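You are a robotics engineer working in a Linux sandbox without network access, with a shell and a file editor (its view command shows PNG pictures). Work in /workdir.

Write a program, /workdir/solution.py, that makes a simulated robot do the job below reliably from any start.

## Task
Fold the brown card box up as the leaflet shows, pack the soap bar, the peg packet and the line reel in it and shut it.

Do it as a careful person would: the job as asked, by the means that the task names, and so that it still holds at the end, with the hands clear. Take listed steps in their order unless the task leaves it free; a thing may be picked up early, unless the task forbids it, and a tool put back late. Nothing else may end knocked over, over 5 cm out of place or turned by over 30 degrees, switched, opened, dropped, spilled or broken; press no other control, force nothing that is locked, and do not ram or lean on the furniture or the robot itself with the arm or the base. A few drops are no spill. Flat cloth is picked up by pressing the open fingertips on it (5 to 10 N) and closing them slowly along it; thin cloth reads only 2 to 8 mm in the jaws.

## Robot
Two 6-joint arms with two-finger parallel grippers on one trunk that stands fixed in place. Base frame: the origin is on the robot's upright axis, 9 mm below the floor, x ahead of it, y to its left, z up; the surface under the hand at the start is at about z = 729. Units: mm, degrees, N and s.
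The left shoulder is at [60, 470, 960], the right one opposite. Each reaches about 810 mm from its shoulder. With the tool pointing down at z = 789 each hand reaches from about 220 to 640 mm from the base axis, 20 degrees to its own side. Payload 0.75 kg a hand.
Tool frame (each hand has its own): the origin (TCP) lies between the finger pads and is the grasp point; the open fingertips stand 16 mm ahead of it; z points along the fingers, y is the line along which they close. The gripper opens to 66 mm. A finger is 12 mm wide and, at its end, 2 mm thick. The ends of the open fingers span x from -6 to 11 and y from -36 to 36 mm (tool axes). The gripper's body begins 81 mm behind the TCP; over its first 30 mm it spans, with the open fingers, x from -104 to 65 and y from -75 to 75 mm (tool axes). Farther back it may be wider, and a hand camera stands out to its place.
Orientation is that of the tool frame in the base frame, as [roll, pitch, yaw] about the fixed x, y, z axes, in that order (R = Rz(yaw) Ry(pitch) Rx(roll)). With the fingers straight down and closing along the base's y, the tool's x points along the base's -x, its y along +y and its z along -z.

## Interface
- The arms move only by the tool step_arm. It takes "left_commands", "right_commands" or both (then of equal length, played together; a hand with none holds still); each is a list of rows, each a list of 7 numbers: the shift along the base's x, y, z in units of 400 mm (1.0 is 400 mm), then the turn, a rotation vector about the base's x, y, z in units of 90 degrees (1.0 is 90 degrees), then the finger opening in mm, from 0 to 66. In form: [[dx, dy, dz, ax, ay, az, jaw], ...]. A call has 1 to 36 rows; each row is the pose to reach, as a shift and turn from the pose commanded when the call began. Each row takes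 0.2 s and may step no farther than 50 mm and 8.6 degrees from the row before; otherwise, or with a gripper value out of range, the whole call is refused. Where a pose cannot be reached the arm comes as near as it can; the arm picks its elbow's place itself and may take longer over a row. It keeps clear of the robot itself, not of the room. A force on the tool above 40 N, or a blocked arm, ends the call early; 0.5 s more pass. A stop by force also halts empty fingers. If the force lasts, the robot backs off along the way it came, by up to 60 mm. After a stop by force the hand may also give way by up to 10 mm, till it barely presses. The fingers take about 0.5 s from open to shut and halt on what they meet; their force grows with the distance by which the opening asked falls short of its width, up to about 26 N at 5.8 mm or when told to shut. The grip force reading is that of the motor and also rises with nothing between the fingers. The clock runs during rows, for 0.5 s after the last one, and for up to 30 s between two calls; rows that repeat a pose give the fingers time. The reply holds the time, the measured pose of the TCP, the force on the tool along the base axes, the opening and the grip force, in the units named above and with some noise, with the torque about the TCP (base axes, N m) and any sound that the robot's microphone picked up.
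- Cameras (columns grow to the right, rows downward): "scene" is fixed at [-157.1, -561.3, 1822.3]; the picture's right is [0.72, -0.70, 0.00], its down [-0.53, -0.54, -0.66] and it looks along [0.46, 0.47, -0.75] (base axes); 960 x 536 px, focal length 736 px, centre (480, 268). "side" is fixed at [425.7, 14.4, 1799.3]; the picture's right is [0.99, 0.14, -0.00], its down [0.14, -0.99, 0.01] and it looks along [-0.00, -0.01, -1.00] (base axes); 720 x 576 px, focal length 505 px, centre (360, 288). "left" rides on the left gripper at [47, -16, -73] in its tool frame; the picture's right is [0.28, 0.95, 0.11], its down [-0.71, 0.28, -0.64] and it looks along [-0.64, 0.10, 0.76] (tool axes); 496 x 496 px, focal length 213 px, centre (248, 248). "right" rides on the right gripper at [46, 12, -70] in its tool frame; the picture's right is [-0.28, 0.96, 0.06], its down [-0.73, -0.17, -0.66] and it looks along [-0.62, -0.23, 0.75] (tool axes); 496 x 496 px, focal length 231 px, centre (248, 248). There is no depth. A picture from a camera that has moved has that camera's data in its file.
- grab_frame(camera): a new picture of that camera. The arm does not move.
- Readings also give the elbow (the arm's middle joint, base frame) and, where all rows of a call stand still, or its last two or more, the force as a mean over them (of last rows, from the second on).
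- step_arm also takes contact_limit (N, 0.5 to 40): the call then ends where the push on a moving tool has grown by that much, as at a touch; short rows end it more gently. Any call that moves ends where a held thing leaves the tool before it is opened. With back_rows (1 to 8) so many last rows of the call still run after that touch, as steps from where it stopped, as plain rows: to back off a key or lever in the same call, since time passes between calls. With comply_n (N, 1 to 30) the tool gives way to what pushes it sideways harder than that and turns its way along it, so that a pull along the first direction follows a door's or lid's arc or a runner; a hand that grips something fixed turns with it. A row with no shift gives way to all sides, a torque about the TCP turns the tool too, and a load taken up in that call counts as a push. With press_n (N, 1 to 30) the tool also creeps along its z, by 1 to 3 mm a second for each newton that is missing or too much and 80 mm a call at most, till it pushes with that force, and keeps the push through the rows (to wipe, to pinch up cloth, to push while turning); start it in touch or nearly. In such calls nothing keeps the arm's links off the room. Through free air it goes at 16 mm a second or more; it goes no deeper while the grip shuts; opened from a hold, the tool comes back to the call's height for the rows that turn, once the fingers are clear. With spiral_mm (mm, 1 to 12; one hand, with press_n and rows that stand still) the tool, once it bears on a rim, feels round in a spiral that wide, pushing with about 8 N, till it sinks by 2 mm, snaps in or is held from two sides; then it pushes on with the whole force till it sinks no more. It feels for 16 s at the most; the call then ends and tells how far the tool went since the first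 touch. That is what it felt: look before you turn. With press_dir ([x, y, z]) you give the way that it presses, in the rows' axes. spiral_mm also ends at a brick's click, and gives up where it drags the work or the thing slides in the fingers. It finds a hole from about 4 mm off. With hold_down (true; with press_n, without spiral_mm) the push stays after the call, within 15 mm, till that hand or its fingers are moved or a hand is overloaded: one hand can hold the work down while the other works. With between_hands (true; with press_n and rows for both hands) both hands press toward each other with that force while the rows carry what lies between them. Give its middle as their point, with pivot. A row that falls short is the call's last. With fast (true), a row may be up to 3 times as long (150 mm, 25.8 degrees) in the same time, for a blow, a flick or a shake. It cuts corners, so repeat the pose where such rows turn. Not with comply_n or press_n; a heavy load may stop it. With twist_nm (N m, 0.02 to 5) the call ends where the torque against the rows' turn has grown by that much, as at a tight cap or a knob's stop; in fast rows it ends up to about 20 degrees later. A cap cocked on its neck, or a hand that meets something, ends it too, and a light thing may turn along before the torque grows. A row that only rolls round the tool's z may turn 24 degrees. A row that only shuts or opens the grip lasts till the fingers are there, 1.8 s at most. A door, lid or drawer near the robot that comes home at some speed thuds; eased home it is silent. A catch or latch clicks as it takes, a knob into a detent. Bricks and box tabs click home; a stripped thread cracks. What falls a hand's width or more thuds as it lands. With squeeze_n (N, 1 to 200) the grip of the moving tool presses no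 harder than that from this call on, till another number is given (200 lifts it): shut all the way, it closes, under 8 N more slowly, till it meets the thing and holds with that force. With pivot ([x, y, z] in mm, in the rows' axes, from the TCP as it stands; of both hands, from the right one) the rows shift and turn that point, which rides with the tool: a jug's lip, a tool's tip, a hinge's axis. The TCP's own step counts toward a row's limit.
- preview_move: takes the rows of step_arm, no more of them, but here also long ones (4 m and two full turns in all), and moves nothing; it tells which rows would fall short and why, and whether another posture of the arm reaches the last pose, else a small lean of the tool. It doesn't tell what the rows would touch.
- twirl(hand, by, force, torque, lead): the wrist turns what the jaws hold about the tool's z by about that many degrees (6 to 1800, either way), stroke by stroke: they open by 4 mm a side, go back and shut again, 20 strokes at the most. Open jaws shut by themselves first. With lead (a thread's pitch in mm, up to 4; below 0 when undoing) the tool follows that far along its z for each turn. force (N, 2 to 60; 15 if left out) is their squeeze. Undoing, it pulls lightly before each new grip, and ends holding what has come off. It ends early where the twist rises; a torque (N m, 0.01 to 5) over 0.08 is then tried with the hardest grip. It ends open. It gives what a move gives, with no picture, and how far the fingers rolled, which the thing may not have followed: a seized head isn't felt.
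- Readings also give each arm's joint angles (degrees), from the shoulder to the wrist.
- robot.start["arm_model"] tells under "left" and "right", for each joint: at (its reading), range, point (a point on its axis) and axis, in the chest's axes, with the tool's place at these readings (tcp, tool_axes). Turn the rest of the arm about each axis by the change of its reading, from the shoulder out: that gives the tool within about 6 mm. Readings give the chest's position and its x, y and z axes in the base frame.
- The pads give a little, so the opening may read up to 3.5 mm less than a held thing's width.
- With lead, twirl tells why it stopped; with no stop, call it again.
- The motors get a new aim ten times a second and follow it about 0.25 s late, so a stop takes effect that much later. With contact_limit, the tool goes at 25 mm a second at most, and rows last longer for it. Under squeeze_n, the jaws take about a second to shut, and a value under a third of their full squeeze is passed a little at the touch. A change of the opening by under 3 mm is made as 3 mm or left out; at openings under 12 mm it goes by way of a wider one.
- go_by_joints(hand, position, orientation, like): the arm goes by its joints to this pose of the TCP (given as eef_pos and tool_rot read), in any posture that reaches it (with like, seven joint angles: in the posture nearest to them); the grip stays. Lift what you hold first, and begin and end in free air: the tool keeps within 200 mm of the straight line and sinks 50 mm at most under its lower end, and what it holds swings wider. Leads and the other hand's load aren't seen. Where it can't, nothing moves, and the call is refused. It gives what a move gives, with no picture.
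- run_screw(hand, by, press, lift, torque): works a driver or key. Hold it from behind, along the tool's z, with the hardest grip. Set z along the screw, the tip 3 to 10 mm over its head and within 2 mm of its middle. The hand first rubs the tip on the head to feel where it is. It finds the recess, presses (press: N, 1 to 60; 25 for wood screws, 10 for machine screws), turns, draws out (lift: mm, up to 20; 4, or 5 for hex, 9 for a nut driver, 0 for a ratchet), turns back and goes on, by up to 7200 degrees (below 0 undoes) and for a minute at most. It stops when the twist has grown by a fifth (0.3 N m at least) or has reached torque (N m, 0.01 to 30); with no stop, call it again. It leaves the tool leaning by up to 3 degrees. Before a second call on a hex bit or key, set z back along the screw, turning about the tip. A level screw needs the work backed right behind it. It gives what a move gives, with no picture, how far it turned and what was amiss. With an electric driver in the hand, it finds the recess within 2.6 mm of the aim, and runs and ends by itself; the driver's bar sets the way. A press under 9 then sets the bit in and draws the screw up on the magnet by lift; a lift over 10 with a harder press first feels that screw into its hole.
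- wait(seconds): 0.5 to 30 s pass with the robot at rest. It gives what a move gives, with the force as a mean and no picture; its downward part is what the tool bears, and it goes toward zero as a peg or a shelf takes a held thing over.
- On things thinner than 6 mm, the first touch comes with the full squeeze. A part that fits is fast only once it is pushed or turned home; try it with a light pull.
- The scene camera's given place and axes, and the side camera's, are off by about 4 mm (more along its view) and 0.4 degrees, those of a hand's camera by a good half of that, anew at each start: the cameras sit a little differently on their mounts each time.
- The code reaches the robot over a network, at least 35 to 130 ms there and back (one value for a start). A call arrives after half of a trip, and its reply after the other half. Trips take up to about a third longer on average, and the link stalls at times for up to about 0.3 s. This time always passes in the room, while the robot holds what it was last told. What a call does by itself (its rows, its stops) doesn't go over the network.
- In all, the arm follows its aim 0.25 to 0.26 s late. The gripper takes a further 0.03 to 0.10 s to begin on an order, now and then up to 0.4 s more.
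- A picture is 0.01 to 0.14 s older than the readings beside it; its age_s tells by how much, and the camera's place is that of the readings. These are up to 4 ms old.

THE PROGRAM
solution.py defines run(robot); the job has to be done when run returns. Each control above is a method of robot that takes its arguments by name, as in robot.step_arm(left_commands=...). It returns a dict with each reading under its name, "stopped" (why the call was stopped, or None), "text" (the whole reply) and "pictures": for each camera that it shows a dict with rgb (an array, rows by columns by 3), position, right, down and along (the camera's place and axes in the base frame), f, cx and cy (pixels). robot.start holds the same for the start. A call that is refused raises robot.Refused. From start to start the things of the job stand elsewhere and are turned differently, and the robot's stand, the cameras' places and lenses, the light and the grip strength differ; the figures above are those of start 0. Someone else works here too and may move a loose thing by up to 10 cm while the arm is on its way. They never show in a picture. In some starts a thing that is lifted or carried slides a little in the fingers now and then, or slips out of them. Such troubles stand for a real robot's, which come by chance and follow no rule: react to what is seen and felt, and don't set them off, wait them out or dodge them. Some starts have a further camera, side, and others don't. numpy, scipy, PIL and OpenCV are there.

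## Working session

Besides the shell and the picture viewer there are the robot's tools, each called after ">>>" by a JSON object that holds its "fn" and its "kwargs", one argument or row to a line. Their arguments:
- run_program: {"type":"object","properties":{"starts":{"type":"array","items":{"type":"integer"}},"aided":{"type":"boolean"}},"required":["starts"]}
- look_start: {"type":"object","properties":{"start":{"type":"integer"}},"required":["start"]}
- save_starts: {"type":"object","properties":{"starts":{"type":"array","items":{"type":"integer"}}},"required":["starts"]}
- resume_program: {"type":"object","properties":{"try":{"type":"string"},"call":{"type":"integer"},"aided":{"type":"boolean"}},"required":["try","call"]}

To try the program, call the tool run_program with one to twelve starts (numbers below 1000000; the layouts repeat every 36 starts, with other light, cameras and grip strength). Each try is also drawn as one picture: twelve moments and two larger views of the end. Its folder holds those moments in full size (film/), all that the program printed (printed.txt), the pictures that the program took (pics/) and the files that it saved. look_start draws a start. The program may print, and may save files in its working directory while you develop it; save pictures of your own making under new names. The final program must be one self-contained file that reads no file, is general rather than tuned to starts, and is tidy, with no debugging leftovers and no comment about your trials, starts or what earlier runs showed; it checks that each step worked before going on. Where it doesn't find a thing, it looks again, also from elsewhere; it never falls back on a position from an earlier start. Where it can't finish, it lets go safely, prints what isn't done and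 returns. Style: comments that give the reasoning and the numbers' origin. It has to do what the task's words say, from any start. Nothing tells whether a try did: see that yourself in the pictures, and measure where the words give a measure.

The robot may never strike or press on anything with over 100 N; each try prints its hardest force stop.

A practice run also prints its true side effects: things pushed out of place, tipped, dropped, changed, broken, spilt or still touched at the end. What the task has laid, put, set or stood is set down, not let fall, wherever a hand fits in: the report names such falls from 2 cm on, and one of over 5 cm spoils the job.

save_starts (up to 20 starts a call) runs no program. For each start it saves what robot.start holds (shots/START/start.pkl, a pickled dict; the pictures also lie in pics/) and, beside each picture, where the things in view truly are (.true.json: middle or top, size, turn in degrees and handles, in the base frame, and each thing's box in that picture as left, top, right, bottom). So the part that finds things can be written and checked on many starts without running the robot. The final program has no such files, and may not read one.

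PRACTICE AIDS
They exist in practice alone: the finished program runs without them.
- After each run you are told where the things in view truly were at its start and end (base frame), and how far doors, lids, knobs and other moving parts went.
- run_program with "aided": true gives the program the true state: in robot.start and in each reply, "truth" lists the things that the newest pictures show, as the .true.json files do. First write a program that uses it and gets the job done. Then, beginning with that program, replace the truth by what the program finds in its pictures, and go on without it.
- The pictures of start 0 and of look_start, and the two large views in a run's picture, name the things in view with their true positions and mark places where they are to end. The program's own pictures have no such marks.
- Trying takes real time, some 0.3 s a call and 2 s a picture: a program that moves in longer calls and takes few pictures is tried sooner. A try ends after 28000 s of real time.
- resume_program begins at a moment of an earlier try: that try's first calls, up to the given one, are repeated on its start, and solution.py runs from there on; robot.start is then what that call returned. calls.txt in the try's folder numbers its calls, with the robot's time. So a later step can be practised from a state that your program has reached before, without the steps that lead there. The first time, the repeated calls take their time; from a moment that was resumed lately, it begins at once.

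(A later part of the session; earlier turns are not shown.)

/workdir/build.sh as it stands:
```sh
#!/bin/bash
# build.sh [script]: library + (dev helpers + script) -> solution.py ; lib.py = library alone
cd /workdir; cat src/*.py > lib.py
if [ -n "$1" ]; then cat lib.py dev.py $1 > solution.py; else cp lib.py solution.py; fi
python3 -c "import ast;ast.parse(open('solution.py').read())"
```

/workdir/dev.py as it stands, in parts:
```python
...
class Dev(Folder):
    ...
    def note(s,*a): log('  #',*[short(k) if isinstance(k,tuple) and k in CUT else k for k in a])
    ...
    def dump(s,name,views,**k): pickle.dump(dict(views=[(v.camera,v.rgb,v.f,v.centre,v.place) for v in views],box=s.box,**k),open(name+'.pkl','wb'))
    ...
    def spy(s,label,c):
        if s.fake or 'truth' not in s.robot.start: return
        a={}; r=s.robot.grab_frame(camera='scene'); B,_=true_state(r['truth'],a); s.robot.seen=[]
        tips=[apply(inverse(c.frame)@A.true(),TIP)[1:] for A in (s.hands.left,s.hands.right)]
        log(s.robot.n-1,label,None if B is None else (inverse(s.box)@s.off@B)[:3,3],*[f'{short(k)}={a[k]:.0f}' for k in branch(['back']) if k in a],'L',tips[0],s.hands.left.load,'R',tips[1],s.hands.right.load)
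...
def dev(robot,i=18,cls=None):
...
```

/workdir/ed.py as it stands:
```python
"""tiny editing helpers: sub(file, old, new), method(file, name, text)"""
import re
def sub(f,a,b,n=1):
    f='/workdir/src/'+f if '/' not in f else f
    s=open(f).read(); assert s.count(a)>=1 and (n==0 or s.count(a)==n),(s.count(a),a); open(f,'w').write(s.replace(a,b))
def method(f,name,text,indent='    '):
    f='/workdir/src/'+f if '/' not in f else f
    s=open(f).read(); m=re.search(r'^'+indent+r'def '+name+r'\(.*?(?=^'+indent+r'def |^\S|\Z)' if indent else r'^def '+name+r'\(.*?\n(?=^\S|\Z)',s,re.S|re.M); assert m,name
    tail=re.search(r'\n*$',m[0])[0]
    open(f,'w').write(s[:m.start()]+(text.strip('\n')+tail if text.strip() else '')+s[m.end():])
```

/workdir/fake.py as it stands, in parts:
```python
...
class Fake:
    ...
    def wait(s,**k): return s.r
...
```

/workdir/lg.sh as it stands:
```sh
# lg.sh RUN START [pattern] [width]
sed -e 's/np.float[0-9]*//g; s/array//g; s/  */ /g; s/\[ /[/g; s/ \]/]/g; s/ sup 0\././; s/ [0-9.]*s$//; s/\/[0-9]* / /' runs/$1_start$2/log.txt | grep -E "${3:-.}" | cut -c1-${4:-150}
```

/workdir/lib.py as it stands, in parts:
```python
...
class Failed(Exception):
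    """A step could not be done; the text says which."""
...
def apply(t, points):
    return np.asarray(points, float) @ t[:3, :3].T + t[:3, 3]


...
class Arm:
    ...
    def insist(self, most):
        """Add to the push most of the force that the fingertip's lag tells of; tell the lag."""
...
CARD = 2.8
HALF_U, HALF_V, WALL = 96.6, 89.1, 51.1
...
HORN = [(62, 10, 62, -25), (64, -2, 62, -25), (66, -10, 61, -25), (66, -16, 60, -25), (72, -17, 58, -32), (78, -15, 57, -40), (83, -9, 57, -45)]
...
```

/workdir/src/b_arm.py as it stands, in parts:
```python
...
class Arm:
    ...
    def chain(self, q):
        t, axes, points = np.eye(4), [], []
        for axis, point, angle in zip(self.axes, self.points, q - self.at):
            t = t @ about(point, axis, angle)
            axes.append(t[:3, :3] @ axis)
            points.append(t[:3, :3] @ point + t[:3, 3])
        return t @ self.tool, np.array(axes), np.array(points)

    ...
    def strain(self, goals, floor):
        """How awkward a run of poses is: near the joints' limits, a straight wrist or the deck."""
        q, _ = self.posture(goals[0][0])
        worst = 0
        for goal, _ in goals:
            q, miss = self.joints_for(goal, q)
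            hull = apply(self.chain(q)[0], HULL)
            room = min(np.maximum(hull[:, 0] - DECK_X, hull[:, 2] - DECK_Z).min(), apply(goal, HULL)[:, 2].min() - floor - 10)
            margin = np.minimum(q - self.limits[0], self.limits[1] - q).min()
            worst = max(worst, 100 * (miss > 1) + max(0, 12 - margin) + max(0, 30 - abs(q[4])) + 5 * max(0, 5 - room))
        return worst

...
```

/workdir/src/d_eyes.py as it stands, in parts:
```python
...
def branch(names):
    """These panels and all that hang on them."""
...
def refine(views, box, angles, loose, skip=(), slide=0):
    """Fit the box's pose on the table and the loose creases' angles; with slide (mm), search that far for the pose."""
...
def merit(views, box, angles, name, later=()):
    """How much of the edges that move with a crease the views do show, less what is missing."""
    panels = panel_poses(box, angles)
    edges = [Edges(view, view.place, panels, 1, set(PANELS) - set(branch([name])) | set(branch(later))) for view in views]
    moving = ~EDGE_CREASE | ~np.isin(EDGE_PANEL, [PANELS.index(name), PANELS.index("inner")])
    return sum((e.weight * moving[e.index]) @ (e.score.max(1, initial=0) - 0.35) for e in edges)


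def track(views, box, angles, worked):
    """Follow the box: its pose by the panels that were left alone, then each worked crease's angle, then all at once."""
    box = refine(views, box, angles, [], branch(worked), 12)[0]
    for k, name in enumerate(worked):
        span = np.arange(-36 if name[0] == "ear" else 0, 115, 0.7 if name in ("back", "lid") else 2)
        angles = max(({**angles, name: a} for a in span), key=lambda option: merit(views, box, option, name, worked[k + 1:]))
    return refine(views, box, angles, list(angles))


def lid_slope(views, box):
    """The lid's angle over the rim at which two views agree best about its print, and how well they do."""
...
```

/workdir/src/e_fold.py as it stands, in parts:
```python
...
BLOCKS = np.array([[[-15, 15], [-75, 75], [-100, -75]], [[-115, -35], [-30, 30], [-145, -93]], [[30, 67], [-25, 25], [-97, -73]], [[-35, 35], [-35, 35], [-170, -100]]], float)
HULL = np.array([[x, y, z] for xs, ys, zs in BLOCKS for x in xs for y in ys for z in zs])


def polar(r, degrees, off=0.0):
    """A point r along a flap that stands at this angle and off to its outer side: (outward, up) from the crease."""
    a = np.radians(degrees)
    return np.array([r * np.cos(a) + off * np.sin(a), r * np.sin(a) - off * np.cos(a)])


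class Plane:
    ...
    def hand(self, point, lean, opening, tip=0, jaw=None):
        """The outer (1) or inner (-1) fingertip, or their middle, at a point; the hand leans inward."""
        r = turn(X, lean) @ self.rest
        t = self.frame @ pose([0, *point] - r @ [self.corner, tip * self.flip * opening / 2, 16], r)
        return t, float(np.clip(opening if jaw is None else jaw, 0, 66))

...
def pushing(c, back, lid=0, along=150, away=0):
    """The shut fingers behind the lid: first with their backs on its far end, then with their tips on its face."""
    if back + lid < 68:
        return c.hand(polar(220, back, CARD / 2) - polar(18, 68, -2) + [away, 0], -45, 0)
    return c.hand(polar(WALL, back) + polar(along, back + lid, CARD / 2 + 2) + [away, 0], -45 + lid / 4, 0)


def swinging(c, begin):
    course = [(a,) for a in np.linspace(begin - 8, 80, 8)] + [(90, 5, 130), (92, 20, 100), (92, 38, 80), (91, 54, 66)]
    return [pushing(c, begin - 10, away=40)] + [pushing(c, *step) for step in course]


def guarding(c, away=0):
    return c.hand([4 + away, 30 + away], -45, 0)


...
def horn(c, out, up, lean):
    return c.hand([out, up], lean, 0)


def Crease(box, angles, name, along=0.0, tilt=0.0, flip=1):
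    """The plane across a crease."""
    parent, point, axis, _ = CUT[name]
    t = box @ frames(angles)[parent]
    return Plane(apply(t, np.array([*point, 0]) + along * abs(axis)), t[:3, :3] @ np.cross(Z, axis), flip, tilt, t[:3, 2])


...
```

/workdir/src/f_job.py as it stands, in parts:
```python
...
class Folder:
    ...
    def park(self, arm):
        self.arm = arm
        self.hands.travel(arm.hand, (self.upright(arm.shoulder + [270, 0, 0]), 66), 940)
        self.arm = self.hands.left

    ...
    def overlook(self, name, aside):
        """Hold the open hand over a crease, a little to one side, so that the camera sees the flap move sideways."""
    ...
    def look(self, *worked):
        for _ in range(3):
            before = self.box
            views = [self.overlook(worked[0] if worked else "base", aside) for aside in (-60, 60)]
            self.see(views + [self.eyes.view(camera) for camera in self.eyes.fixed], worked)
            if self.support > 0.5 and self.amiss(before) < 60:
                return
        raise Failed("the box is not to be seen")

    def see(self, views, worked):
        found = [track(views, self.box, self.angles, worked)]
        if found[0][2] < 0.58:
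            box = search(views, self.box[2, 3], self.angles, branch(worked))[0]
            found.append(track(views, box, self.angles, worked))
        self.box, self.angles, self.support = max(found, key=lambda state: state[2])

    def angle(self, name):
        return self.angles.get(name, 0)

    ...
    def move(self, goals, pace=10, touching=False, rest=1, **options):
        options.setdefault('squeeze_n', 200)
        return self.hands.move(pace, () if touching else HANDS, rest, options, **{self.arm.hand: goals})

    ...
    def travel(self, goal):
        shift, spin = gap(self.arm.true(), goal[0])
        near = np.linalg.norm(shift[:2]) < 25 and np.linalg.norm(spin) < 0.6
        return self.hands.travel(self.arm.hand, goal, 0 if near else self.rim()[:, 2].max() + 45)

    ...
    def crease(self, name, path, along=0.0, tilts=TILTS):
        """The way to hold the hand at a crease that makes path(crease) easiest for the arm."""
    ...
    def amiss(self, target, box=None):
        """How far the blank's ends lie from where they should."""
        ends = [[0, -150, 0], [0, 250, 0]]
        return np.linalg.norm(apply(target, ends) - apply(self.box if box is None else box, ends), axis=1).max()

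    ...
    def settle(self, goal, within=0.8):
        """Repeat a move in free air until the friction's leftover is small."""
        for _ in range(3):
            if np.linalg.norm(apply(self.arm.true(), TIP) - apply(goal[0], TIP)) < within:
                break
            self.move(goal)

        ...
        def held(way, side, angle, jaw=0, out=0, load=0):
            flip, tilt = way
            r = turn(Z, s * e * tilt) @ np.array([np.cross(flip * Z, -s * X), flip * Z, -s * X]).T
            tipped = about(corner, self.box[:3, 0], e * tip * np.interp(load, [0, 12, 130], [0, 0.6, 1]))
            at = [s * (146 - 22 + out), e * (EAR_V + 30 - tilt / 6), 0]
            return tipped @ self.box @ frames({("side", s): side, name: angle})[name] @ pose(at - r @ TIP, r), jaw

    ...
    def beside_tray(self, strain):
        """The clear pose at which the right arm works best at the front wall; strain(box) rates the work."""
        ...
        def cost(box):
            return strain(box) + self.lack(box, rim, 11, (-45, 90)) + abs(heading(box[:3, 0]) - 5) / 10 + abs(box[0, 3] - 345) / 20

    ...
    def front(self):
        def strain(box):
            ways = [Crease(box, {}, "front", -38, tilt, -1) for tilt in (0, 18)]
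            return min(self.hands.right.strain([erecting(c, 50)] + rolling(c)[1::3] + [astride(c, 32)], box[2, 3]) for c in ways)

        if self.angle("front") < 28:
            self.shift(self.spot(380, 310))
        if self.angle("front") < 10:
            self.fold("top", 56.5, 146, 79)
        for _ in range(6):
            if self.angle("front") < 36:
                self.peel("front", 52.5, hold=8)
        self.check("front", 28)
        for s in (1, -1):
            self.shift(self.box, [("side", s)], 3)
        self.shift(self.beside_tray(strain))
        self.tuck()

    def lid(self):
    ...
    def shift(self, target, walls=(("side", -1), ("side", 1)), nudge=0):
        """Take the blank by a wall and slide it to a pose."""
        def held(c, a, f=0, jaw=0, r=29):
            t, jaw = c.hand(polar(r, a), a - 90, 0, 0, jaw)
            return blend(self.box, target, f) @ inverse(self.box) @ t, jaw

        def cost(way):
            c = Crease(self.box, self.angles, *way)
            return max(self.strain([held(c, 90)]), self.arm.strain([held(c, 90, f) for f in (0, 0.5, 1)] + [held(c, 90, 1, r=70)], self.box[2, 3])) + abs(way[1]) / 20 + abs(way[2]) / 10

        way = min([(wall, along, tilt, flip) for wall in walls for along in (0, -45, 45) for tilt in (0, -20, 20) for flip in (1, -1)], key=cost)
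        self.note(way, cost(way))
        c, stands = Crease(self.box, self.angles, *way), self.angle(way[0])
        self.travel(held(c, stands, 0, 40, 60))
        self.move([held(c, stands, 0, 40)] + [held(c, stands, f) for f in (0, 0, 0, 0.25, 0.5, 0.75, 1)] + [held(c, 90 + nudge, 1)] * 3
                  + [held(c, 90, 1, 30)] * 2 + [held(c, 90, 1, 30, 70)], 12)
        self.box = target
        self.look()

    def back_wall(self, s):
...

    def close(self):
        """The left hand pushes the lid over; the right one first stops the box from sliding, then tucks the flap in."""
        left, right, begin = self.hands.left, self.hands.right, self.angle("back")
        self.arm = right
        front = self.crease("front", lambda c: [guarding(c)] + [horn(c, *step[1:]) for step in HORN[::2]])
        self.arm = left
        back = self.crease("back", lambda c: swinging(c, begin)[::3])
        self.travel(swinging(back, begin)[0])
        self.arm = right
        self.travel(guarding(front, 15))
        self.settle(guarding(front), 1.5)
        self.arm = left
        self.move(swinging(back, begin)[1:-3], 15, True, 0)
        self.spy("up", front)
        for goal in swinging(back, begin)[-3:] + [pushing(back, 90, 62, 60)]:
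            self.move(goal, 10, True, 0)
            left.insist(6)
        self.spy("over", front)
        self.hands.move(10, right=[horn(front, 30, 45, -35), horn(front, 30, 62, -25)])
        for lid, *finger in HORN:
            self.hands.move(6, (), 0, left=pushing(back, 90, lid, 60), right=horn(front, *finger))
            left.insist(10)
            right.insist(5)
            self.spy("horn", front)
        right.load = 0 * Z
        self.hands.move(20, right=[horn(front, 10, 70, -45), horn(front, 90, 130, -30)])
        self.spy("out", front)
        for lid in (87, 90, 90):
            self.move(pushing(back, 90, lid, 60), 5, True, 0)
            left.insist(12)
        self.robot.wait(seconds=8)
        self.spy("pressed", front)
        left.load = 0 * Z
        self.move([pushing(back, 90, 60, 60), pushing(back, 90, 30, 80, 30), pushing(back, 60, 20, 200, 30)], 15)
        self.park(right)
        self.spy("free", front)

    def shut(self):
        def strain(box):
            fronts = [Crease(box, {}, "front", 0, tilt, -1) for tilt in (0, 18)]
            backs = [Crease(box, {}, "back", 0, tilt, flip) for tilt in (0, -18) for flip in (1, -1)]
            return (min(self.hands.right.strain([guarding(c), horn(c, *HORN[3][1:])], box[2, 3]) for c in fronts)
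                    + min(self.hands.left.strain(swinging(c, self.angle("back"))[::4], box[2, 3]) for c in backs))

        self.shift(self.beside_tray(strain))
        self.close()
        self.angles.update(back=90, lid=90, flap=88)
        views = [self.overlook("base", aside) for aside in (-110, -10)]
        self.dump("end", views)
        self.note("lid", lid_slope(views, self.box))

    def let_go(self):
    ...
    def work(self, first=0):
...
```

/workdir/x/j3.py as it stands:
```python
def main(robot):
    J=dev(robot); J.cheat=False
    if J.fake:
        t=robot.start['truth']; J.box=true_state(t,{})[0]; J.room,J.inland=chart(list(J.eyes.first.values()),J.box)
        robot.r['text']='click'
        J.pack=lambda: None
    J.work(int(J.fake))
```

View /workdir/v/a.png

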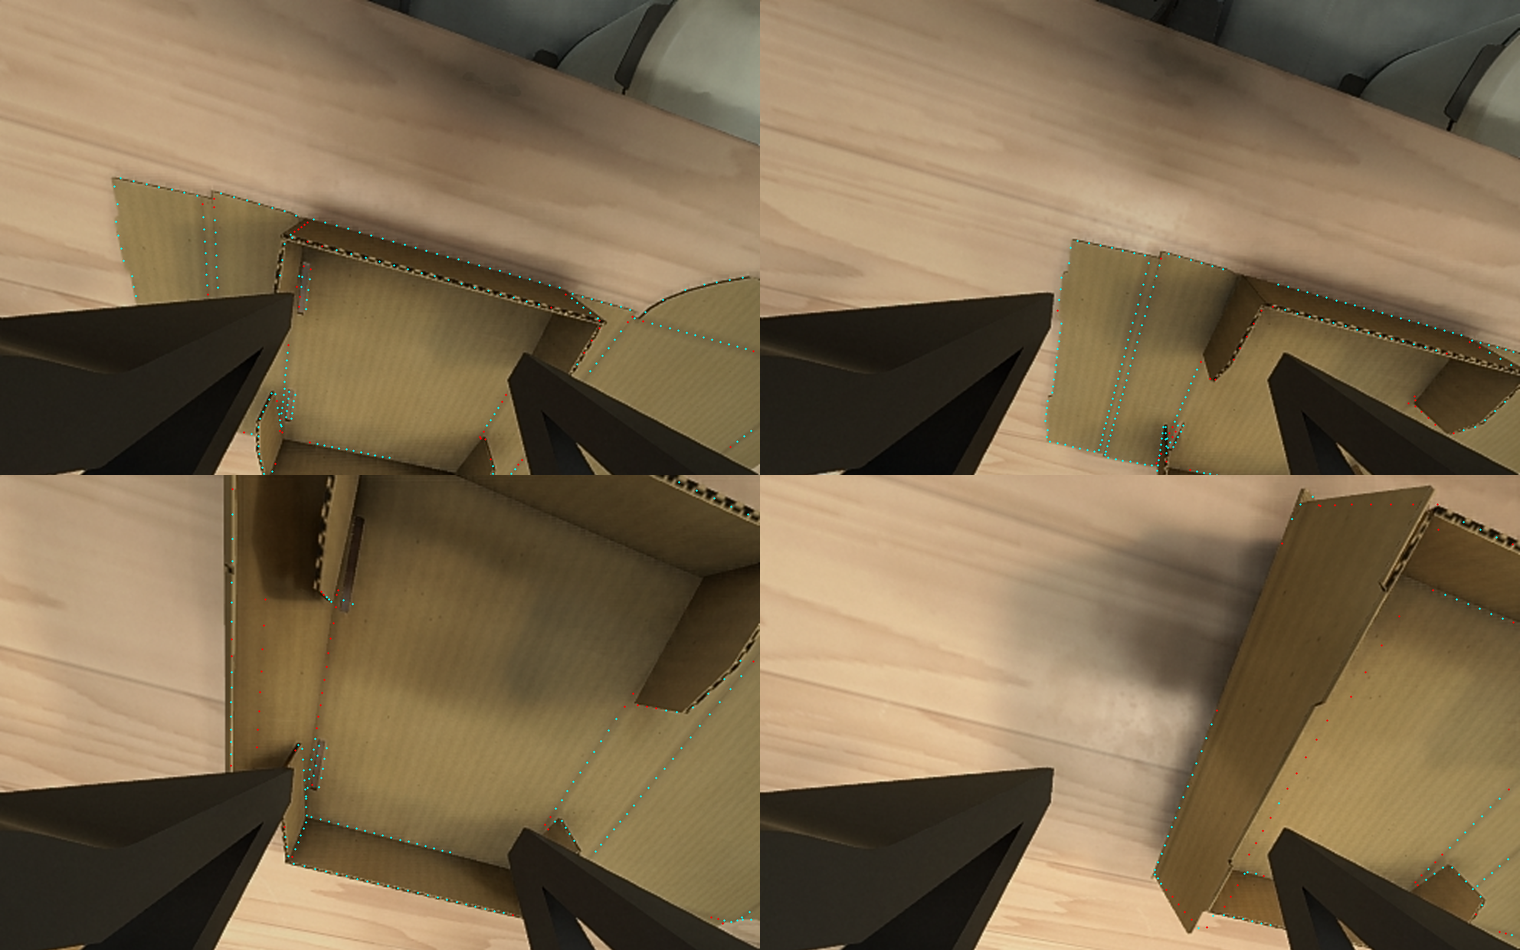

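```bash
cd /workdir && for i in 9 4 30; do python3 fake.py $i; cp /tmp/fk/log.txt /tmp/fk_before_$i.txt; done; cat > /tmp/e.py <<'E'
import sys; sys.path.insert(0,'/workdir')
from ed import *
sub('e_fold.py','''for z in zs])
''','''for z in zs])
KNUCKLES = np.array([[i * x, j * y, z] for x, y, z in ((19, 54, -65), (8, 39, -25)) for i in (-1, 1) for j in (-1, 1)])
''')
sub('b_arm.py','hull = apply(self.chain(q)[0], HULL)','hull = apply(self.chain(q)[0], np.r_[HULL, KNUCKLES])')
sub('d_eyes.py','''        angles = max(({**angles, name: a} for a in span), key=lambda option: merit(views, box, option, name, worked[k + 1:]))
    return refine(views, box, angles, list(angles))''','''        options = [{**angles, name: a} for a in span]
        if name == "front":
            options += [{**option, "top": angles.get("top", 0) - less} for option in options for less in (4, 8)]
        angles = max(options, key=lambda option: merit(views, box, option, name, worked[k + 1:]))
    return refine(views, box, angles, [name for name in angles if name in branch(worked) or name not in branch(["top"])])''')
sub('f_job.py','''        way = min([(wall, along, tilt, flip) for wall in walls for along in (0, -45, 45) for tilt in (0, -20, 20) for flip in (1, -1)], key=cost)
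        self.note(way, cost(way))
        c, stands = Crease(self.box, self.angles, *way), self.angle(way[0])
        self.travel(held(c, stands, 0, 40, 60))
        self.move([held(c, stands, 0, 40)] + [held(c, stands, f) for f in (0, 0, 0, 0.25, 0.5, 0.75, 1)] + [held(c, 90 + nudge, 1)] * 3
                  + [held(c, 90, 1, 30)] * 2 + [held(c, 90, 1, 30, 70)], 12)
        self.box = target
        self.look()
''','''        for _ in range(3):
            way = min([(wall, along, tilt, flip) for wall in walls for along in (0, -45, 45) for tilt in (0, -20, 20) for flip in (1, -1)], key=cost)
            self.note(way, cost(way))
            c, stands = Crease(self.box, self.angles, *way), self.angle(way[0])
            self.travel(held(c, stands, 0, 40, 60))
            self.move([held(c, stands, 0, 40)] + [held(c, stands, f) for f in (0, 0, 0, 0.25, 0.5, 0.75, 1)] + [held(c, 90 + nudge, 1)] * 3
                      + [held(c, 90, 1, 30)] * 2 + [held(c, 90, 1, 30, 70)], 12)
            self.box = target
            self.look()
            if self.amiss(target) < 25:
                return
            walls = [wall for wall in walls if wall != way[0]] or walls
        raise Failed("the box does not slide to its place")
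''')
sub('f_job.py','''        self.angles.update(back=90, lid=90, flap=88)
        views = [self.overlook("base", aside) for aside in (-110, -10)]
        self.dump("end", views)
        self.note("lid", lid_slope(views, self.box))
''','''        self.angles.update(back=50, lid=55)
        views = [self.overlook("base", aside) for aside in (-160, -40)]
        self.dump("end", views)
        slope, likeness = lid_slope(views, self.box)
        self.note("lid", slope, likeness)
        if slope > 4 or likeness < 0.5:
            self.look("back", "lid", "flap")
            raise Failed("the lid does not stay shut")
''')
E
python3 /tmp/e.py && ./build.sh x/j3.py && for i in 9 4 30; do python3 fake.py $i; diff <(grep '#' /tmp/fk_before_$i.txt) <(grep '#' /tmp/fk/log.txt) | grep '^[<>]' | cut -c1-110 | head -20; done; grep -n "close\|free" runs/123_start36/log.txt | tail -3; tail -5 runs/123_start36/calls.txt | cut -c1-150
```

```text
The box is folded, packed and shut.
9 ok 397 911
The box is folded, packed and shut.
4 ok 389 871
The box is folded, packed and shut.
30 ok 396 906
Stopped: the lid does not stay shut. Not done: shut the lid.
9 ok 475 1090
<   # (('side', -1), 0, 0, 1) 0.0
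>   # (('side', 1), 0, 0, 1) 0.0
<   # crease w- 5.3 (25, 1)
>   # crease w- 5.6 (25, 1)
<   # lid (np.float64(14.5), np.float32(0.9665438))
>   # lid 14.5 0.9665436
>   # FAIL shut the lid does not stay shut
>   # beside [345. 114.] 5 0
>   # (('side', 1), 45, 0, -1) 27.937197528243047
>   # crease front 0.4 (0, -1)
>   # crease back 4.4 (18, 1)
>   # lid 14.5 0.9665436
>   # FAIL shut the lid does not stay shut
>   # beside [345. 114.] 5 0
>   # (('side', 1), 45, 0, -1) 27.937197528243047
>   # crease front 0.4 (0, -1)
>   # crease back 4.4 (18, 1)
>   # lid 14.5 0.9665436
>   # FAIL shut the lid does not stay shut
Stopped: the lid does not stay shut. Not done: shut the lid.
4 ok 466 1046
<   # lid (np.float64(-2.0), np.float32(0.3881496))
>   # lid -2.0 0.3881496
>   # FAIL shut the lid does not stay shut
>   # beside [345. 154.] 5 0
>   # (('side', 1), 45, 0, -1) 27.93719752824296
>   # crease front 0.3 (0, -1)
>   # crease back 0.9 (0, 1)
>   # lid -2.0 0.3881496
>   # FAIL shut the lid does not stay shut
>   # beside [345. 154.] 5 0
>   # (('side', 1), 45, 0, -1) 27.93719752824296
>   # crease front 0.3 (0, -1)
>   # crease back 0.9 (0, 1)
>   # lid -2.0 0.3881496
>   # FAIL shut the lid does not stay shut
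Stopped: the lid does not stay shut. Not done: shut the lid.
30 ok 473 1083
<   # lid (np.float64(14.5), np.float32(0.9655859))
>   # lid 14.5 0.9655859
>   # FAIL shut the lid does not stay shut
>   # beside [345. 114.] 5 1
>   # (('side', 1), 45, 0, -1) 27.937197528243047
>   # crease front 0.4 (0, -1)
>   # crease back 1.5 (0, 1)
>   # lid 14.5 0.9655859
>   # FAIL shut the lid does not stay shut
>   # beside [345. 114.] 5 1
>   # (('side', 1), 45, 0, -1) 27.937197528243047
>   # crease front 0.4 (0, -1)
>   # crease back 1.5 (0, 1)
>   # lid 14.5 0.9655859
>   # FAIL shut the lid does not stay shut
265:996 free [ 1.2 -0.3  3.9] back=88 lid=92 flap=88 w-=98 w+=99 L [-272.7  241.1] [0. 0. 0.] R [465.7 215.3] [0. 0. 0.]
998 1877.8 s step_arm
999 1877.8 s grab_frame
1000 1879.8 s step_arm
1001 1879.9 s grab_frame
1002 1883.7 s step_arm
```

```bash
cd /workdir && cat > /tmp/e.py <<'E'
import sys; sys.path.insert(0,'/workdir')
from ed import *
sub('f_job.py','''        self.shift(self.beside_tray(strain))
        self.close()
''','''        place = self.beside_tray(strain)
        if self.amiss(place) > 20:
            self.shift(place)
        self.close()
''')
E
python3 /tmp/e.py; cat > x/s1.py <<'E'
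def main(robot):
    J=dev(robot); J.cheat=False
    close=J.close; good=list(HORN)
    def once():
        close(); HORN[:]=good
    HORN[:]=[(a,30,62,-25) for a,*_ in good]
    J.close=once
    J.work(6)
E
./build.sh x/s1.py; sh lg.sh 123 36 . 130 | tail -24 | head -12; sed -n '950,960p' runs/123_start36/calls.txt | cut -c1-60
```

```text
 # carry soap bar 0.0 left [0. 0. -1.] [349.8 183.9]
949 t1786 soap left fit 1.42 [349. 184.] 0 | err [-1.5 0.4] 0 w+1
 # carry peg packet 0.0 left [0. 0. -1.] [381.6 252.4]
951 t1790 peg left fit 3.07 [379. 252.] 0 | err [-0.9 -0.1] -1 w-0
 # carry line reel 0.0 left [0. 0. -1.] [430.8 185.3]
953 t1795 line left fit 2.53 [431. 186.] 0 | err [0.7 0.9] 83 w+2
 # beside [360. 90.] 5 1
 # (('side', -1), 0, 0, 1) 0.0
959 t1817 pose [361.3 90.9] 5.6 inner=89 top=90 e+-=90 | err 1.6 inner+13 top-13.78 0.3s BAD
 # crease front 0.4 (0, -1)
 # crease back 1.3 (0, 1)
966 up [0.8 -0.5 0.3] back=88 lid=6 flap=68 w-=98 w+=99 L [-172.3 179.4] [0. 0. 0.] R [5. 29.9] [0. 0. 0.]
950 1786.6 s grab_frame
951 1790.5 s step_arm
952 1790.6 s grab_frame
953 1795.1 s step_arm
954 1795.1 s grab_frame
955 1804.3 s step_arm
956 1811.5 s step_arm
957 1814.3 s step_arm
958 1814.4 s grab_frame
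959 1816.8 s step_arm
960 1816.9 s grab_frame
```

>>> {"fn": "resume_program", "kwargs": {
  "try": "123_start36",
  "call": 953,
  "aided": true
}}

```text
start 36: the program ran to its end; ended at 2110 s after 187 calls; force stops 5, the hardest at 50 N; side effects: none; picture: runs/125_start36/film.png
truly, at the start (base frame, mm): brown card box middle [376.0, 127.0, 730.0], turned -3.0 degrees; soap bar middle [622.0, -166.0, 744.0], turned -173.0 degrees; brown card box inside top [376.0, 129.0, 732.0], turned -3.0 degrees; peg packet middle [516.0, -214.0, 744.0], turned -70.0 degrees; line reel middle [418.0, -233.0, 745.0], turned 117.0 degrees; brown card box inner wall middle [367.0, -45.0, 730.0], turned to -0.0 degrees (shut 90.0, open 0.0); small white tray middle [526.0, -216.0, 735.0], turned 102.0 degrees; brown card box wall top middle [369.0, -17.0, 730.0], turned to -0.0 degrees (shut 90.0, open 0.0); brown card box left side middle [254.0, 133.0, 730.0], turned to 0.0 degrees (shut 90.0, open 0.0); brown card box front wall middle [370.0, 12.0, 730.0], turned to -0.0 degrees (shut 90.0, open 0.0); brown card box back wall middle [381.0, 242.0, 730.0], turned to -0.0 degrees (shut 90.0, open 0.0); brown card box left front ear middle [248.0, 18.0, 730.0], turned to -0.0 degrees (shut 90.0, open 0.0); brown card box left back ear middle [259.0, 247.0, 730.0], turned to 0.0 degrees (shut 90.0, open 0.0); brown card box right front ear middle [492.0, 6.0, 730.0], turned to -0.0 degrees (shut 90.0, open 0.0); brown card box right side middle [498.0, 121.0, 730.0], turned to 0.0 degrees (shut 90.0, open 0.0); brown card box right back ear middle [503.0, 235.0, 730.0], turned to 0.0 degrees (shut 90.0, open 0.0)
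truly, at the end (base frame, mm): brown card box middle [363.0, 91.0, 730.0], turned 5.0 degrees; soap bar middle [332.0, 65.0, 744.0], turned -176.0 degrees; peg packet middle [359.0, 122.0, 743.0], turned 8.0 degrees; line reel middle [413.0, 72.0, 744.0], turned 100.0 degrees; brown card box lid middle [357.0, 168.0, 845.0], turned to 64.9 degrees (shut 90.0, open 0.0); blue t-shirt middle [455.0, 727.0, 759.0], its own corners (two of the hem, then the upper outer ends) [[471.0, 649.0, 731.0], [453.0, 719.0, 730.0], [545.0, 789.0, 730.0], [392.0, 669.0, 730.0]], the middle of its top edge [466.0, 812.0, 734.0], 20% lying open; brown card box back wall middle [355.0, 194.0, 751.0], turned to 54.2 degrees (shut 90.0, open 0.0); brown card box lid flap middle [361.0, 120.0, 938.0], turned to -6.5 degrees (shut 90.0, open 0.0); brown card box left lid wing middle [271.0, 143.0, 839.0], turned to 103.5 degrees (shut 90.0, open 0.0); brown card box left back ear middle [289.0, 171.0, 755.0], turned to 88.5 degrees (shut 90.0, open 0.0); small white tray middle [526.0, -216.0, 735.0], turned 102.0 degrees; brown card box left side middle [267.0, 83.0, 756.0], turned to 91.5 degrees (shut 90.0, open 0.0); brown card box right side middle [458.0, 98.0, 756.0], turned to 91.5 degrees (shut 90.0, open 0.0)
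truly, parts that move: brown card box inner wall turns from 90 (shut) to 0 (open) degrees: -0 at the start, -0.3 to 108.5 on the way, 88.7 at the end; brown card box wall top turns from 90 (shut) to 0 (open) degrees: -0 at the start, -0 to 135.7 on the way, 90.5 at the end; brown card box left side turns from 90 (shut) to 0 (open) degrees: 0 at the start, 0 to 149.2 on the way, 91.5 at the end; brown card box front wall turns from 90 (shut) to 0 (open) degrees: -0 at the start, -0.1 to 91.5 on the way, 89.5 at the end; brown card box back wall turns from 90 (shut) to 0 (open) degrees: -0 at the start, -1 to 90.5 on the way, 54.2 at the end; brown card box left front ear turns from 90 (shut) to 0 (open) degrees: -0 at the start, -37.5 to 144.7 on the way, 89.6 at the end; brown card box left back ear turns from 90 (shut) to 0 (open) degrees: 0 at the start, -37.5 to 141.7 on the way, 88.5 at the end; brown card box right front ear turns from 90 (shut) to 0 (open) degrees: -0 at the start, -28 to 139.6 on the way, 89.6 at the end
Stopped: the lid does not stay shut. Not done: shut the lid.
```

```bash
cd /workdir; sh lg.sh 125 36 . 150 | grep -v horn | head -60
```

```text
resumed 1795.1_435.6_187.1_825.9_329.7_-463.3_962.3 [1795.1 435.2 187.2 826. 329.7 -463.4 962.3]
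 # beside [360. 90.] 5 1
 # (('side', -1), 0, 0, 1) 0.0
962 t1817 pose [361.2 90.9] 5.2 inner=89 top=90 e+-=90 | err 1.1 inner+15 top-10.77 0.2s BAD
 # crease front 0.4 (0, -1)
 # crease back 1.1 (0, 1)
969 up [0.6 -0.4 0.3] back=88 lid=6 flap=68 w-=98 w+=99 L [-171.3 179.5] [0. 0. 0.] R [5.2 30.1] [0. 0. 0.]
974 over [0.7 -2.1 0.3] back=90 lid=59 flap=68 w-=98 w+=99 L [-125.4 83.4] [-1.3 0.2 -0.9] R [5.2 30.1] [0. 0. 0.]
991 out [1.4 -1. 3.8] back=90 lid=81 flap=66 w-=98 w+=99 L [-118.5 61.7] [-2.3 -0.6 -1.] R [89.7 130.2] [0. 0. 0.]
996 pressed [1.3 -1.1 3.9] back=90 lid=86 flap=40 w-=98 w+=99 L [-117.9 57.5] [-1. -3.3 -7.] R [90. 130.] [0. 0. 0.]
999 free [1.1 -0.9 4.1] back=52 lid=53 flap=54 w-=98 w+=99 L [-271.5 241.6] [0. 0. 0.] R [465.6 216.3] [0. 0. 0.]
 # lid 14.5 -0.14140625
1007 t1882 back [362. 87.6] 5.0 inner=89 top=90 back=52 e+-=90 flap=54 lid=53 | err 1.7 inner+15 top-10 lid-3.86 3.1s BAD
 # FAIL shut the lid does not stay shut
1017 t1903 pose [362. 87.6] 5.0 inner=89 top=90 e--=90 e+-=90 | err 0.5 inner+15 top-10 e--+4.81 0.2s BAD
 # beside [360. 90.] 5 1
 # crease front 0.4 (0, -1)
 # crease back 36.2 (0, 1)
1024 up [-0.1 -0.2 0.3] back=53 lid=53 flap=54 w-=98 L [-171.2 179.5] [0. 0. 0.] R [4.3 29.6] [0. 0. 0.]
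 MOVE 1926.1 row 4 (left hand): the force on the tool passed its limit at 40 [] 4 [362. 132. 858.]
 MOVE 1929.5 row 6 (left hand): the force on the tool passed its limit at 41 [] 6 [363. 128. 836.]
 MOVE 1933.2 row 7 (left hand): the force on the tool passed its limit at 42 [] 7 [363. 129. 827.]
1035 over [14.7 -13. 0.4] back=72 lid=59 flap=55 w-=110 L [-116.2 129.5] [0.5 -1.9 -0.6] R [15.8 22.] [0. 0. 0.]
1052 out [13.9 -13.3 0.3] back=72 lid=97 flap=-7 w-=172 L [-115.4 64.1] [-2.4 -3.7 -9.] R [90.7 128.5] [0. 0. 0.]
1057 pressed [12.7 -12.2 0.3] back=77 lid=95 flap=-6 w-=172 L [-112.7 62.] [-3.1 1.8 -11.5] R [91. 128.5] [0. 0. 0.]
1060 free [12.5 -12.1 0.4] back=53 lid=60 flap=-6 w-=104 L [-272.1 240.6] [0. 0. 0.] R [462.9 215.] [0. 0. 0.]
 # lid 14.5 -0.12872954
1068 t1981 back [375.7 76.7] 2.3 inner=89 top=90 back=53 e--=90 e+-=90 flap=-6 w-=104 lid=60 | err 2.2 inner+15 top-10 front-3 back+3 e-+-3 flap+32 li
 # FAIL shut the lid does not stay shut
1078 t2002 pose [375.7 76.7] 2.3 inner=89 top=90 front=90 back=53 e--=90 e+-=90 flap=-6 lid=60 | err 2.6 inner+15 top-10 front-3 back+4 e-+-3 flap+31 
 # beside [360. 90.] 5 1
 # (('side', -1), -45, 0, -1) 2.25
1086 t2020 pose [360.4 86.5] 4.7 inner=89 top=90 front=90 back=53 flap=-6 lid=60 | err 3.6 inner+15 top-10 front-4 back+6 flap+32 lid-6.75 0.2s BAD
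 # crease front 0.4 (0, -1)
 # crease back 43.2 (25, 1)
1095 up [0.6 -1.4 0.4] back=53 lid=59 flap=-6 w-=103 L [-172.7 183.] [0. 0. 0.] R [4.1 29.3] [0. 0. 0.]
1100 over [0.6 -1.1 0.4] back=63 lid=92 flap=-6 w-=158 L [-126. 84.3] [-0.6 0.5 -4.9] R [4. 29.4] [0. 0. 0.]
1117 out [0.6 -1. 0.4] back=68 lid=102 flap=-6 w-=172 L [-118.5 64.9] [1.9 -1. -8.1] R [88.8 129.6] [0. 0. 0.]
1122 pressed [1.1 -0.6 0.3] back=74 lid=100 flap=-6 w-=172 L [-114.3 62.6] [2.1 1.6 -11.7] R [89.5 129.4] [0. 0. 0.]
1125 free [1.3 -0.8 0.3] back=54 lid=65 flap=-6 w-=104 L [-272.8 245.3] [0. 0. 0.] R [465.9 215.4] [0. 0. 0.]
 # lid -3.0 -0.11595416
1133 t2090 back [361.1 89.1] 4.5 inner=89 top=90 front=90 back=54 flap=-6 lid=65 | err 6.5 inner+15 top-10 front-7 back+60 e-+-5 flap+119 lid-64.57 9.
 # FAIL shut the lid does not stay shut
```

View /workdir/runs/125_start36/film.png

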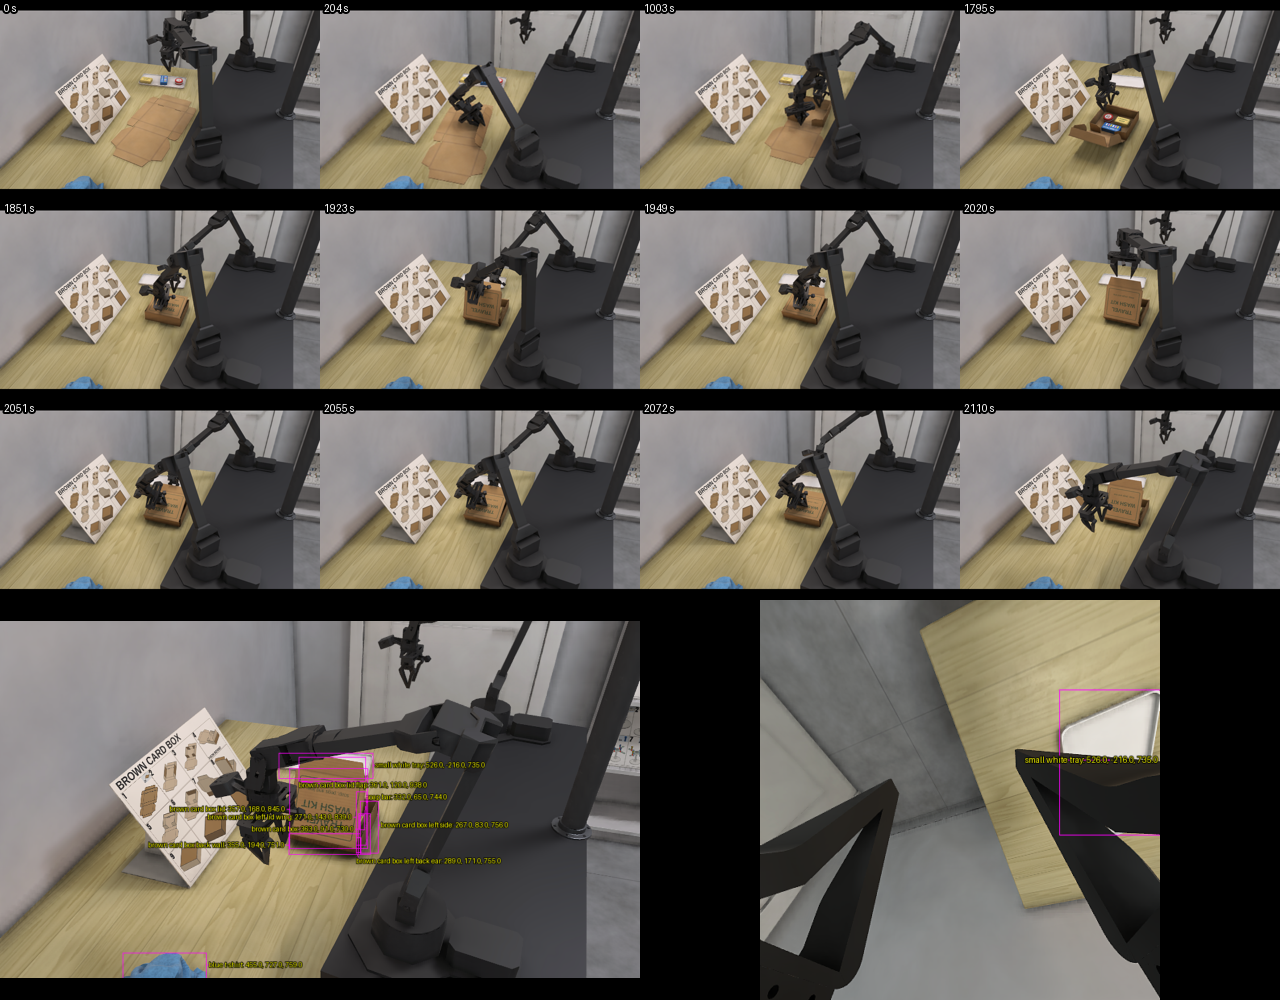

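```bash
cd /workdir
cat > /tmp/e.py <<'E'
import sys; sys.path.insert(0,'/workdir')
from ed import *
sub('e_fold.py','''def swinging(c, begin):
    course = [(a,) for a in np.linspace(begin - 8, 80, 8)] + [(90, 5, 130), (92, 20, 100), (92, 38, 80), (91, 54, 66)]
    return [pushing(c, begin - 10, away=40)] + [pushing(c, *step) for step in course]
''','''def lowering(c, lid):
    return pushing(c, 90, lid, 60)


def clasping(c, lid, away=0):
    """The open jaws round the lid's hinge: the inner tip on the lid, the outer one behind the upright back wall."""
    inner = polar(WALL, 90) + polar(58, 90 + lid, CARD / 2 + 1)
    return c.hand(inner + [away, 0], -np.degrees(np.arccos((1 - inner[0]) / 66)), 66, -1)


def swinging(c, back, lid):
    if lid > 25:
        return [clasping(c, 47, away) for away in (100, 50, 25, 12, 0, 0)] + [clasping(c, 62)]
    course = [(a,) for a in np.linspace(back - 8, 80, 8)] + [(90, 5, 130), (92, 20, 100), (92, 38, 80), (91, 54, 66), (90, 62, 60)]
    return [pushing(c, back - 10, away=40)] + [pushing(c, *step) for step in course]
''')
method('f_job.py','close','''
    def close(self):
        """The left hand pushes the lid over; the right one first stops the box from sliding, then tucks the flap in."""
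        left, right, begin = self.hands.left, self.hands.right, (self.angle("back"), self.angle("lid"))
        pressing = clasping if begin[1] > 25 else lowering
        self.arm = right
        front = self.crease("front", lambda c: [guarding(c)] + [horn(c, *step[1:]) for step in HORN[::2]])
        self.arm = left
        back = self.crease("back", lambda c: swinging(c, *begin)[::3])
        swing = swinging(back, *begin)
        self.travel(swing[0])
        self.arm = right
        self.travel(guarding(front, 15))
        self.settle(guarding(front), 1.5)
        self.arm = left
        self.move(swing[1:-4], 15, True, 0)
        self.spy("up", front)
        for goal in swing[-4:]:
            self.move(goal, 10, True, 0)
            left.insist(6)
            self.spy("over", front)
        self.hands.move(10, right=[horn(front, 30, 45, -35), horn(front, 30, 62, -25)])
        for lid, *finger in HORN:
            self.hands.move(6, (), 0, left=pressing(back, lid), right=horn(front, *finger))
            left.insist(10)
            right.insist(5)
            self.spy("horn", front)
        right.load = 0 * Z
        self.hands.move(20, right=[horn(front, 10, 70, -45), horn(front, 90, 130, -30)])
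        self.spy("out", front)
        for lid in (87, 90, 90):
            self.move(pressing(back, lid), 5, True, 0)
            left.insist(12)
        self.robot.wait(seconds=8)
        self.spy("pressed", front)
        left.load = 0 * Z
        self.move([pressing(back, 60), pushing(back, 90, 30, 80, 30)[0], pushing(back, 60, 20, 200, 30)], 15)
        self.park(right)
        self.spy("free", front)
''')
E
python3 /tmp/e.py; cat > x/s2.py <<'E'
def main(robot):
    J=dev(robot); J.cheat=False
    J.work(6)
E
./build.sh x/s2.py; sed -n '1004,1016p' runs/125_start36/calls.txt | cut -c1-60
```

```text
1004 1878.4 s grab_frame
1005 1880.3 s step_arm
1006 1880.4 s grab_frame
1007 1882.4 s step_arm
1008 1882.5 s grab_frame
1009 1882.6 s grab_frame
1010 1882.7 s grab_frame
1011 1888.3 s step_arm
1012 1892.3 s step_arm
1013 1894.6 s step_arm
1014 1896.4 s step_arm
1015 1900.4 s step_arm
1016 1900.5 s grab_frame
```

>>> {"fn": "resume_program", "kwargs": {
  "try": "125_start36",
  "call": 1014,
  "aided": true
}}

```text
start 36: the program crashed; ended at 1897 s after 4 calls; force stops 0; side effects: none; picture: runs/126_start36/film.png
truly, at the start (base frame, mm): brown card box middle [376.0, 127.0, 730.0], turned -3.0 degrees; soap bar middle [622.0, -166.0, 744.0], turned -173.0 degrees; brown card box inside top [376.0, 129.0, 732.0], turned -3.0 degrees; peg packet middle [516.0, -214.0, 744.0], turned -70.0 degrees; line reel middle [418.0, -233.0, 745.0], turned 117.0 degrees; brown card box inner wall middle [367.0, -45.0, 730.0], turned to -0.0 degrees (shut 90.0, open 0.0); small white tray middle [526.0, -216.0, 735.0], turned 102.0 degrees; brown card box wall top middle [369.0, -17.0, 730.0], turned to -0.0 degrees (shut 90.0, open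 0.0); brown card box left side middle [254.0, 133.0, 730.0], turned to 0.0 degrees (shut 90.0, open 0.0); brown card box front wall middle [370.0, 12.0, 730.0], turned to -0.0 degrees (shut 90.0, open 0.0); brown card box back wall middle [381.0, 242.0, 730.0], turned to -0.0 degrees (shut 90.0, open 0.0); brown card box left front ear middle [248.0, 18.0, 730.0], turned to -0.0 degrees (shut 90.0, open 0.0); brown card box left back ear middle [259.0, 247.0, 730.0], turned to 0.0 degrees (shut 90.0, open 0.0); brown card box right front ear middle [492.0, 6.0, 730.0], turned to -0.0 degrees (shut 90.0, open 0.0); brown card box right side middle [498.0, 121.0, 730.0], turned to 0.0 degrees (shut 90.0, open 0.0); brown card box right back ear middle [503.0, 235.0, 730.0], turned to 0.0 degrees (shut 90.0, open 0.0)
truly, at the end (base frame, mm): brown card box middle [364.0, 89.0, 730.0], turned 5.0 degrees; soap bar middle [334.0, 65.0, 744.0], turned -176.0 degrees; brown card box inside top [364.0, 91.0, 732.0], turned 5.0 degrees; peg packet middle [359.0, 136.0, 743.0], turned 5.0 degrees; line reel middle [414.0, 73.0, 744.0], turned 101.0 degrees; brown card box lid middle [355.0, 188.0, 852.0], turned to 52.7 degrees (shut 90.0, open 0.0); brown card box lid flap middle [359.0, 147.0, 941.0], turned to 54.5 degrees (shut 90.0, open 0.0); brown card box left lid wing middle [268.0, 160.0, 850.0], turned to 98.4 degrees (shut 90.0, open 0.0); blue t-shirt middle [455.0, 727.0, 759.0], its own corners (two of the hem, then the upper outer ends) [[471.0, 649.0, 731.0], [453.0, 719.0, 730.0], [545.0, 789.0, 730.0], [392.0, 669.0, 730.0]], the middle of its top edge [466.0, 812.0, 734.0], 20% lying open; brown card box back wall middle [355.0, 194.0, 751.0], turned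 to 52.1 degrees (shut 90.0, open 0.0); brown card box left back ear middle [288.0, 170.0, 756.0], turned to 86.7 degrees (shut 90.0, open 0.0); small white tray middle [526.0, -216.0, 735.0], turned 102.0 degrees; brown card box right side middle [460.0, 97.0, 756.0], turned to 89.3 degrees (shut 90.0, open 0.0); brown card box left side middle [267.0, 81.0, 756.0], turned to 89.2 degrees (shut 90.0, open 0.0)
truly, parts that move: brown card box inner wall turns from 90 (shut) to 0 (open) degrees: -0 at the start, -0 to 88.9 on the way, 88.8 at the end; brown card box wall top turns from 90 (shut) to 0 (open) degrees: -0 at the start, -0 to 90.4 on the way, 90.4 at the end; brown card box left side turns from 90 (shut) to 0 (open) degrees: 0 at the start, 0 to 89.2 on the way, 89.2 at the end; brown card box front wall turns from 90 (shut) to 0 (open) degrees: -0 at the start, -0 to 89.4 on the way, 89.4 at the end; brown card box back wall turns from 90 (shut) to 0 (open) degrees: -0 at the start, -0 to 90.5 on the way, 52.1 at the end; brown card box left front ear turns from 90 (shut) to 0 (open) degrees: -0 at the start, -0 to -0 on the way, -0 at the end; brown card box left back ear turns from 90 (shut) to 0 (open) degrees: 0 at the start, 0 to 90.1 on the way, 86.7 at the end; brown card box right front ear turns from 90 (shut) to 0 (open) degrees: -0 at the start, -0 to -0 on the way, -0 at the end
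Traceback (most recent call last):
  File "solution.py", line 1832, in run
    try: main(robot)
         ~~~~^^^^^^^
  File "solution.py", line 1847, in main
    J.work(6)
    ~~~~~~^^^
  File "solution.py", line 1687, in work
    step()
    ~~~~^^
  File "solution.py", line 1648, in shut
    place = self.beside_tray(strain)
  File "solution.py", line 1301, in beside_tray
    best = min((nearest(x, yaw) for x in range(315, 376, 15) for yaw in range(-5, 36, 5)), key=cost)
  File "solution.py", line 1299, in cost
    return strain(box) + self.lack(box, rim, 11, (-45, 90)) + abs(heading(box[:3, 0]) - 5) / 10 + abs(box[0, 3] - 345) / 20
           ~~~~~~^^^^^
  File "solution.py", line 1646, in strain
    + min(self.hands.left.strain(swinging(c, self.angle("back"))[::4], box[2, 3]) for c in backs))
      ~~~^^^^^^^^^^^^^^^^^^^^^^^^^^^^^^^^^^^^^^^^^^^^^^^^^^^^^^^^^^^^^^^^^^^^^^^^^^^^^^^^^^^^^^^^
  File "solution.py", line 1646, in <genexpr>
    + min(self.hands.left.strain(swinging(c, self.angle("back"))[::4], box[2, 3]) for c in backs))
                                 ~~~~~~~~^^^^^^^^^^^^^^^^^^^^^^^
TypeError: swinging() missing 1 required positional argument: 'lid'
```

```bash
cd /workdir && sh lg.sh 126 36 . 150 | head -40
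```

```text
resumed 1896.4_331.4_474.3_959.5_329.4_-462.6_963.4 [1896.4 331.1 474.6 959.6 329.5 -462.5 963.1]
```

```bash
cd /workdir && python3 - <<'E'
import sys; sys.path.insert(0,'/workdir')
from ed import *
sub('f_job.py','swinging(c, self.angle("back"))[::4]','swinging(c, 30, 0)[::4]')
E
./build.sh x/j3.py && python3 fake.py 9 && ./build.sh x/s2.py
```

```text
Stopped: the lid does not stay shut. Not done: shut the lid.
9 ok 467 1053
```

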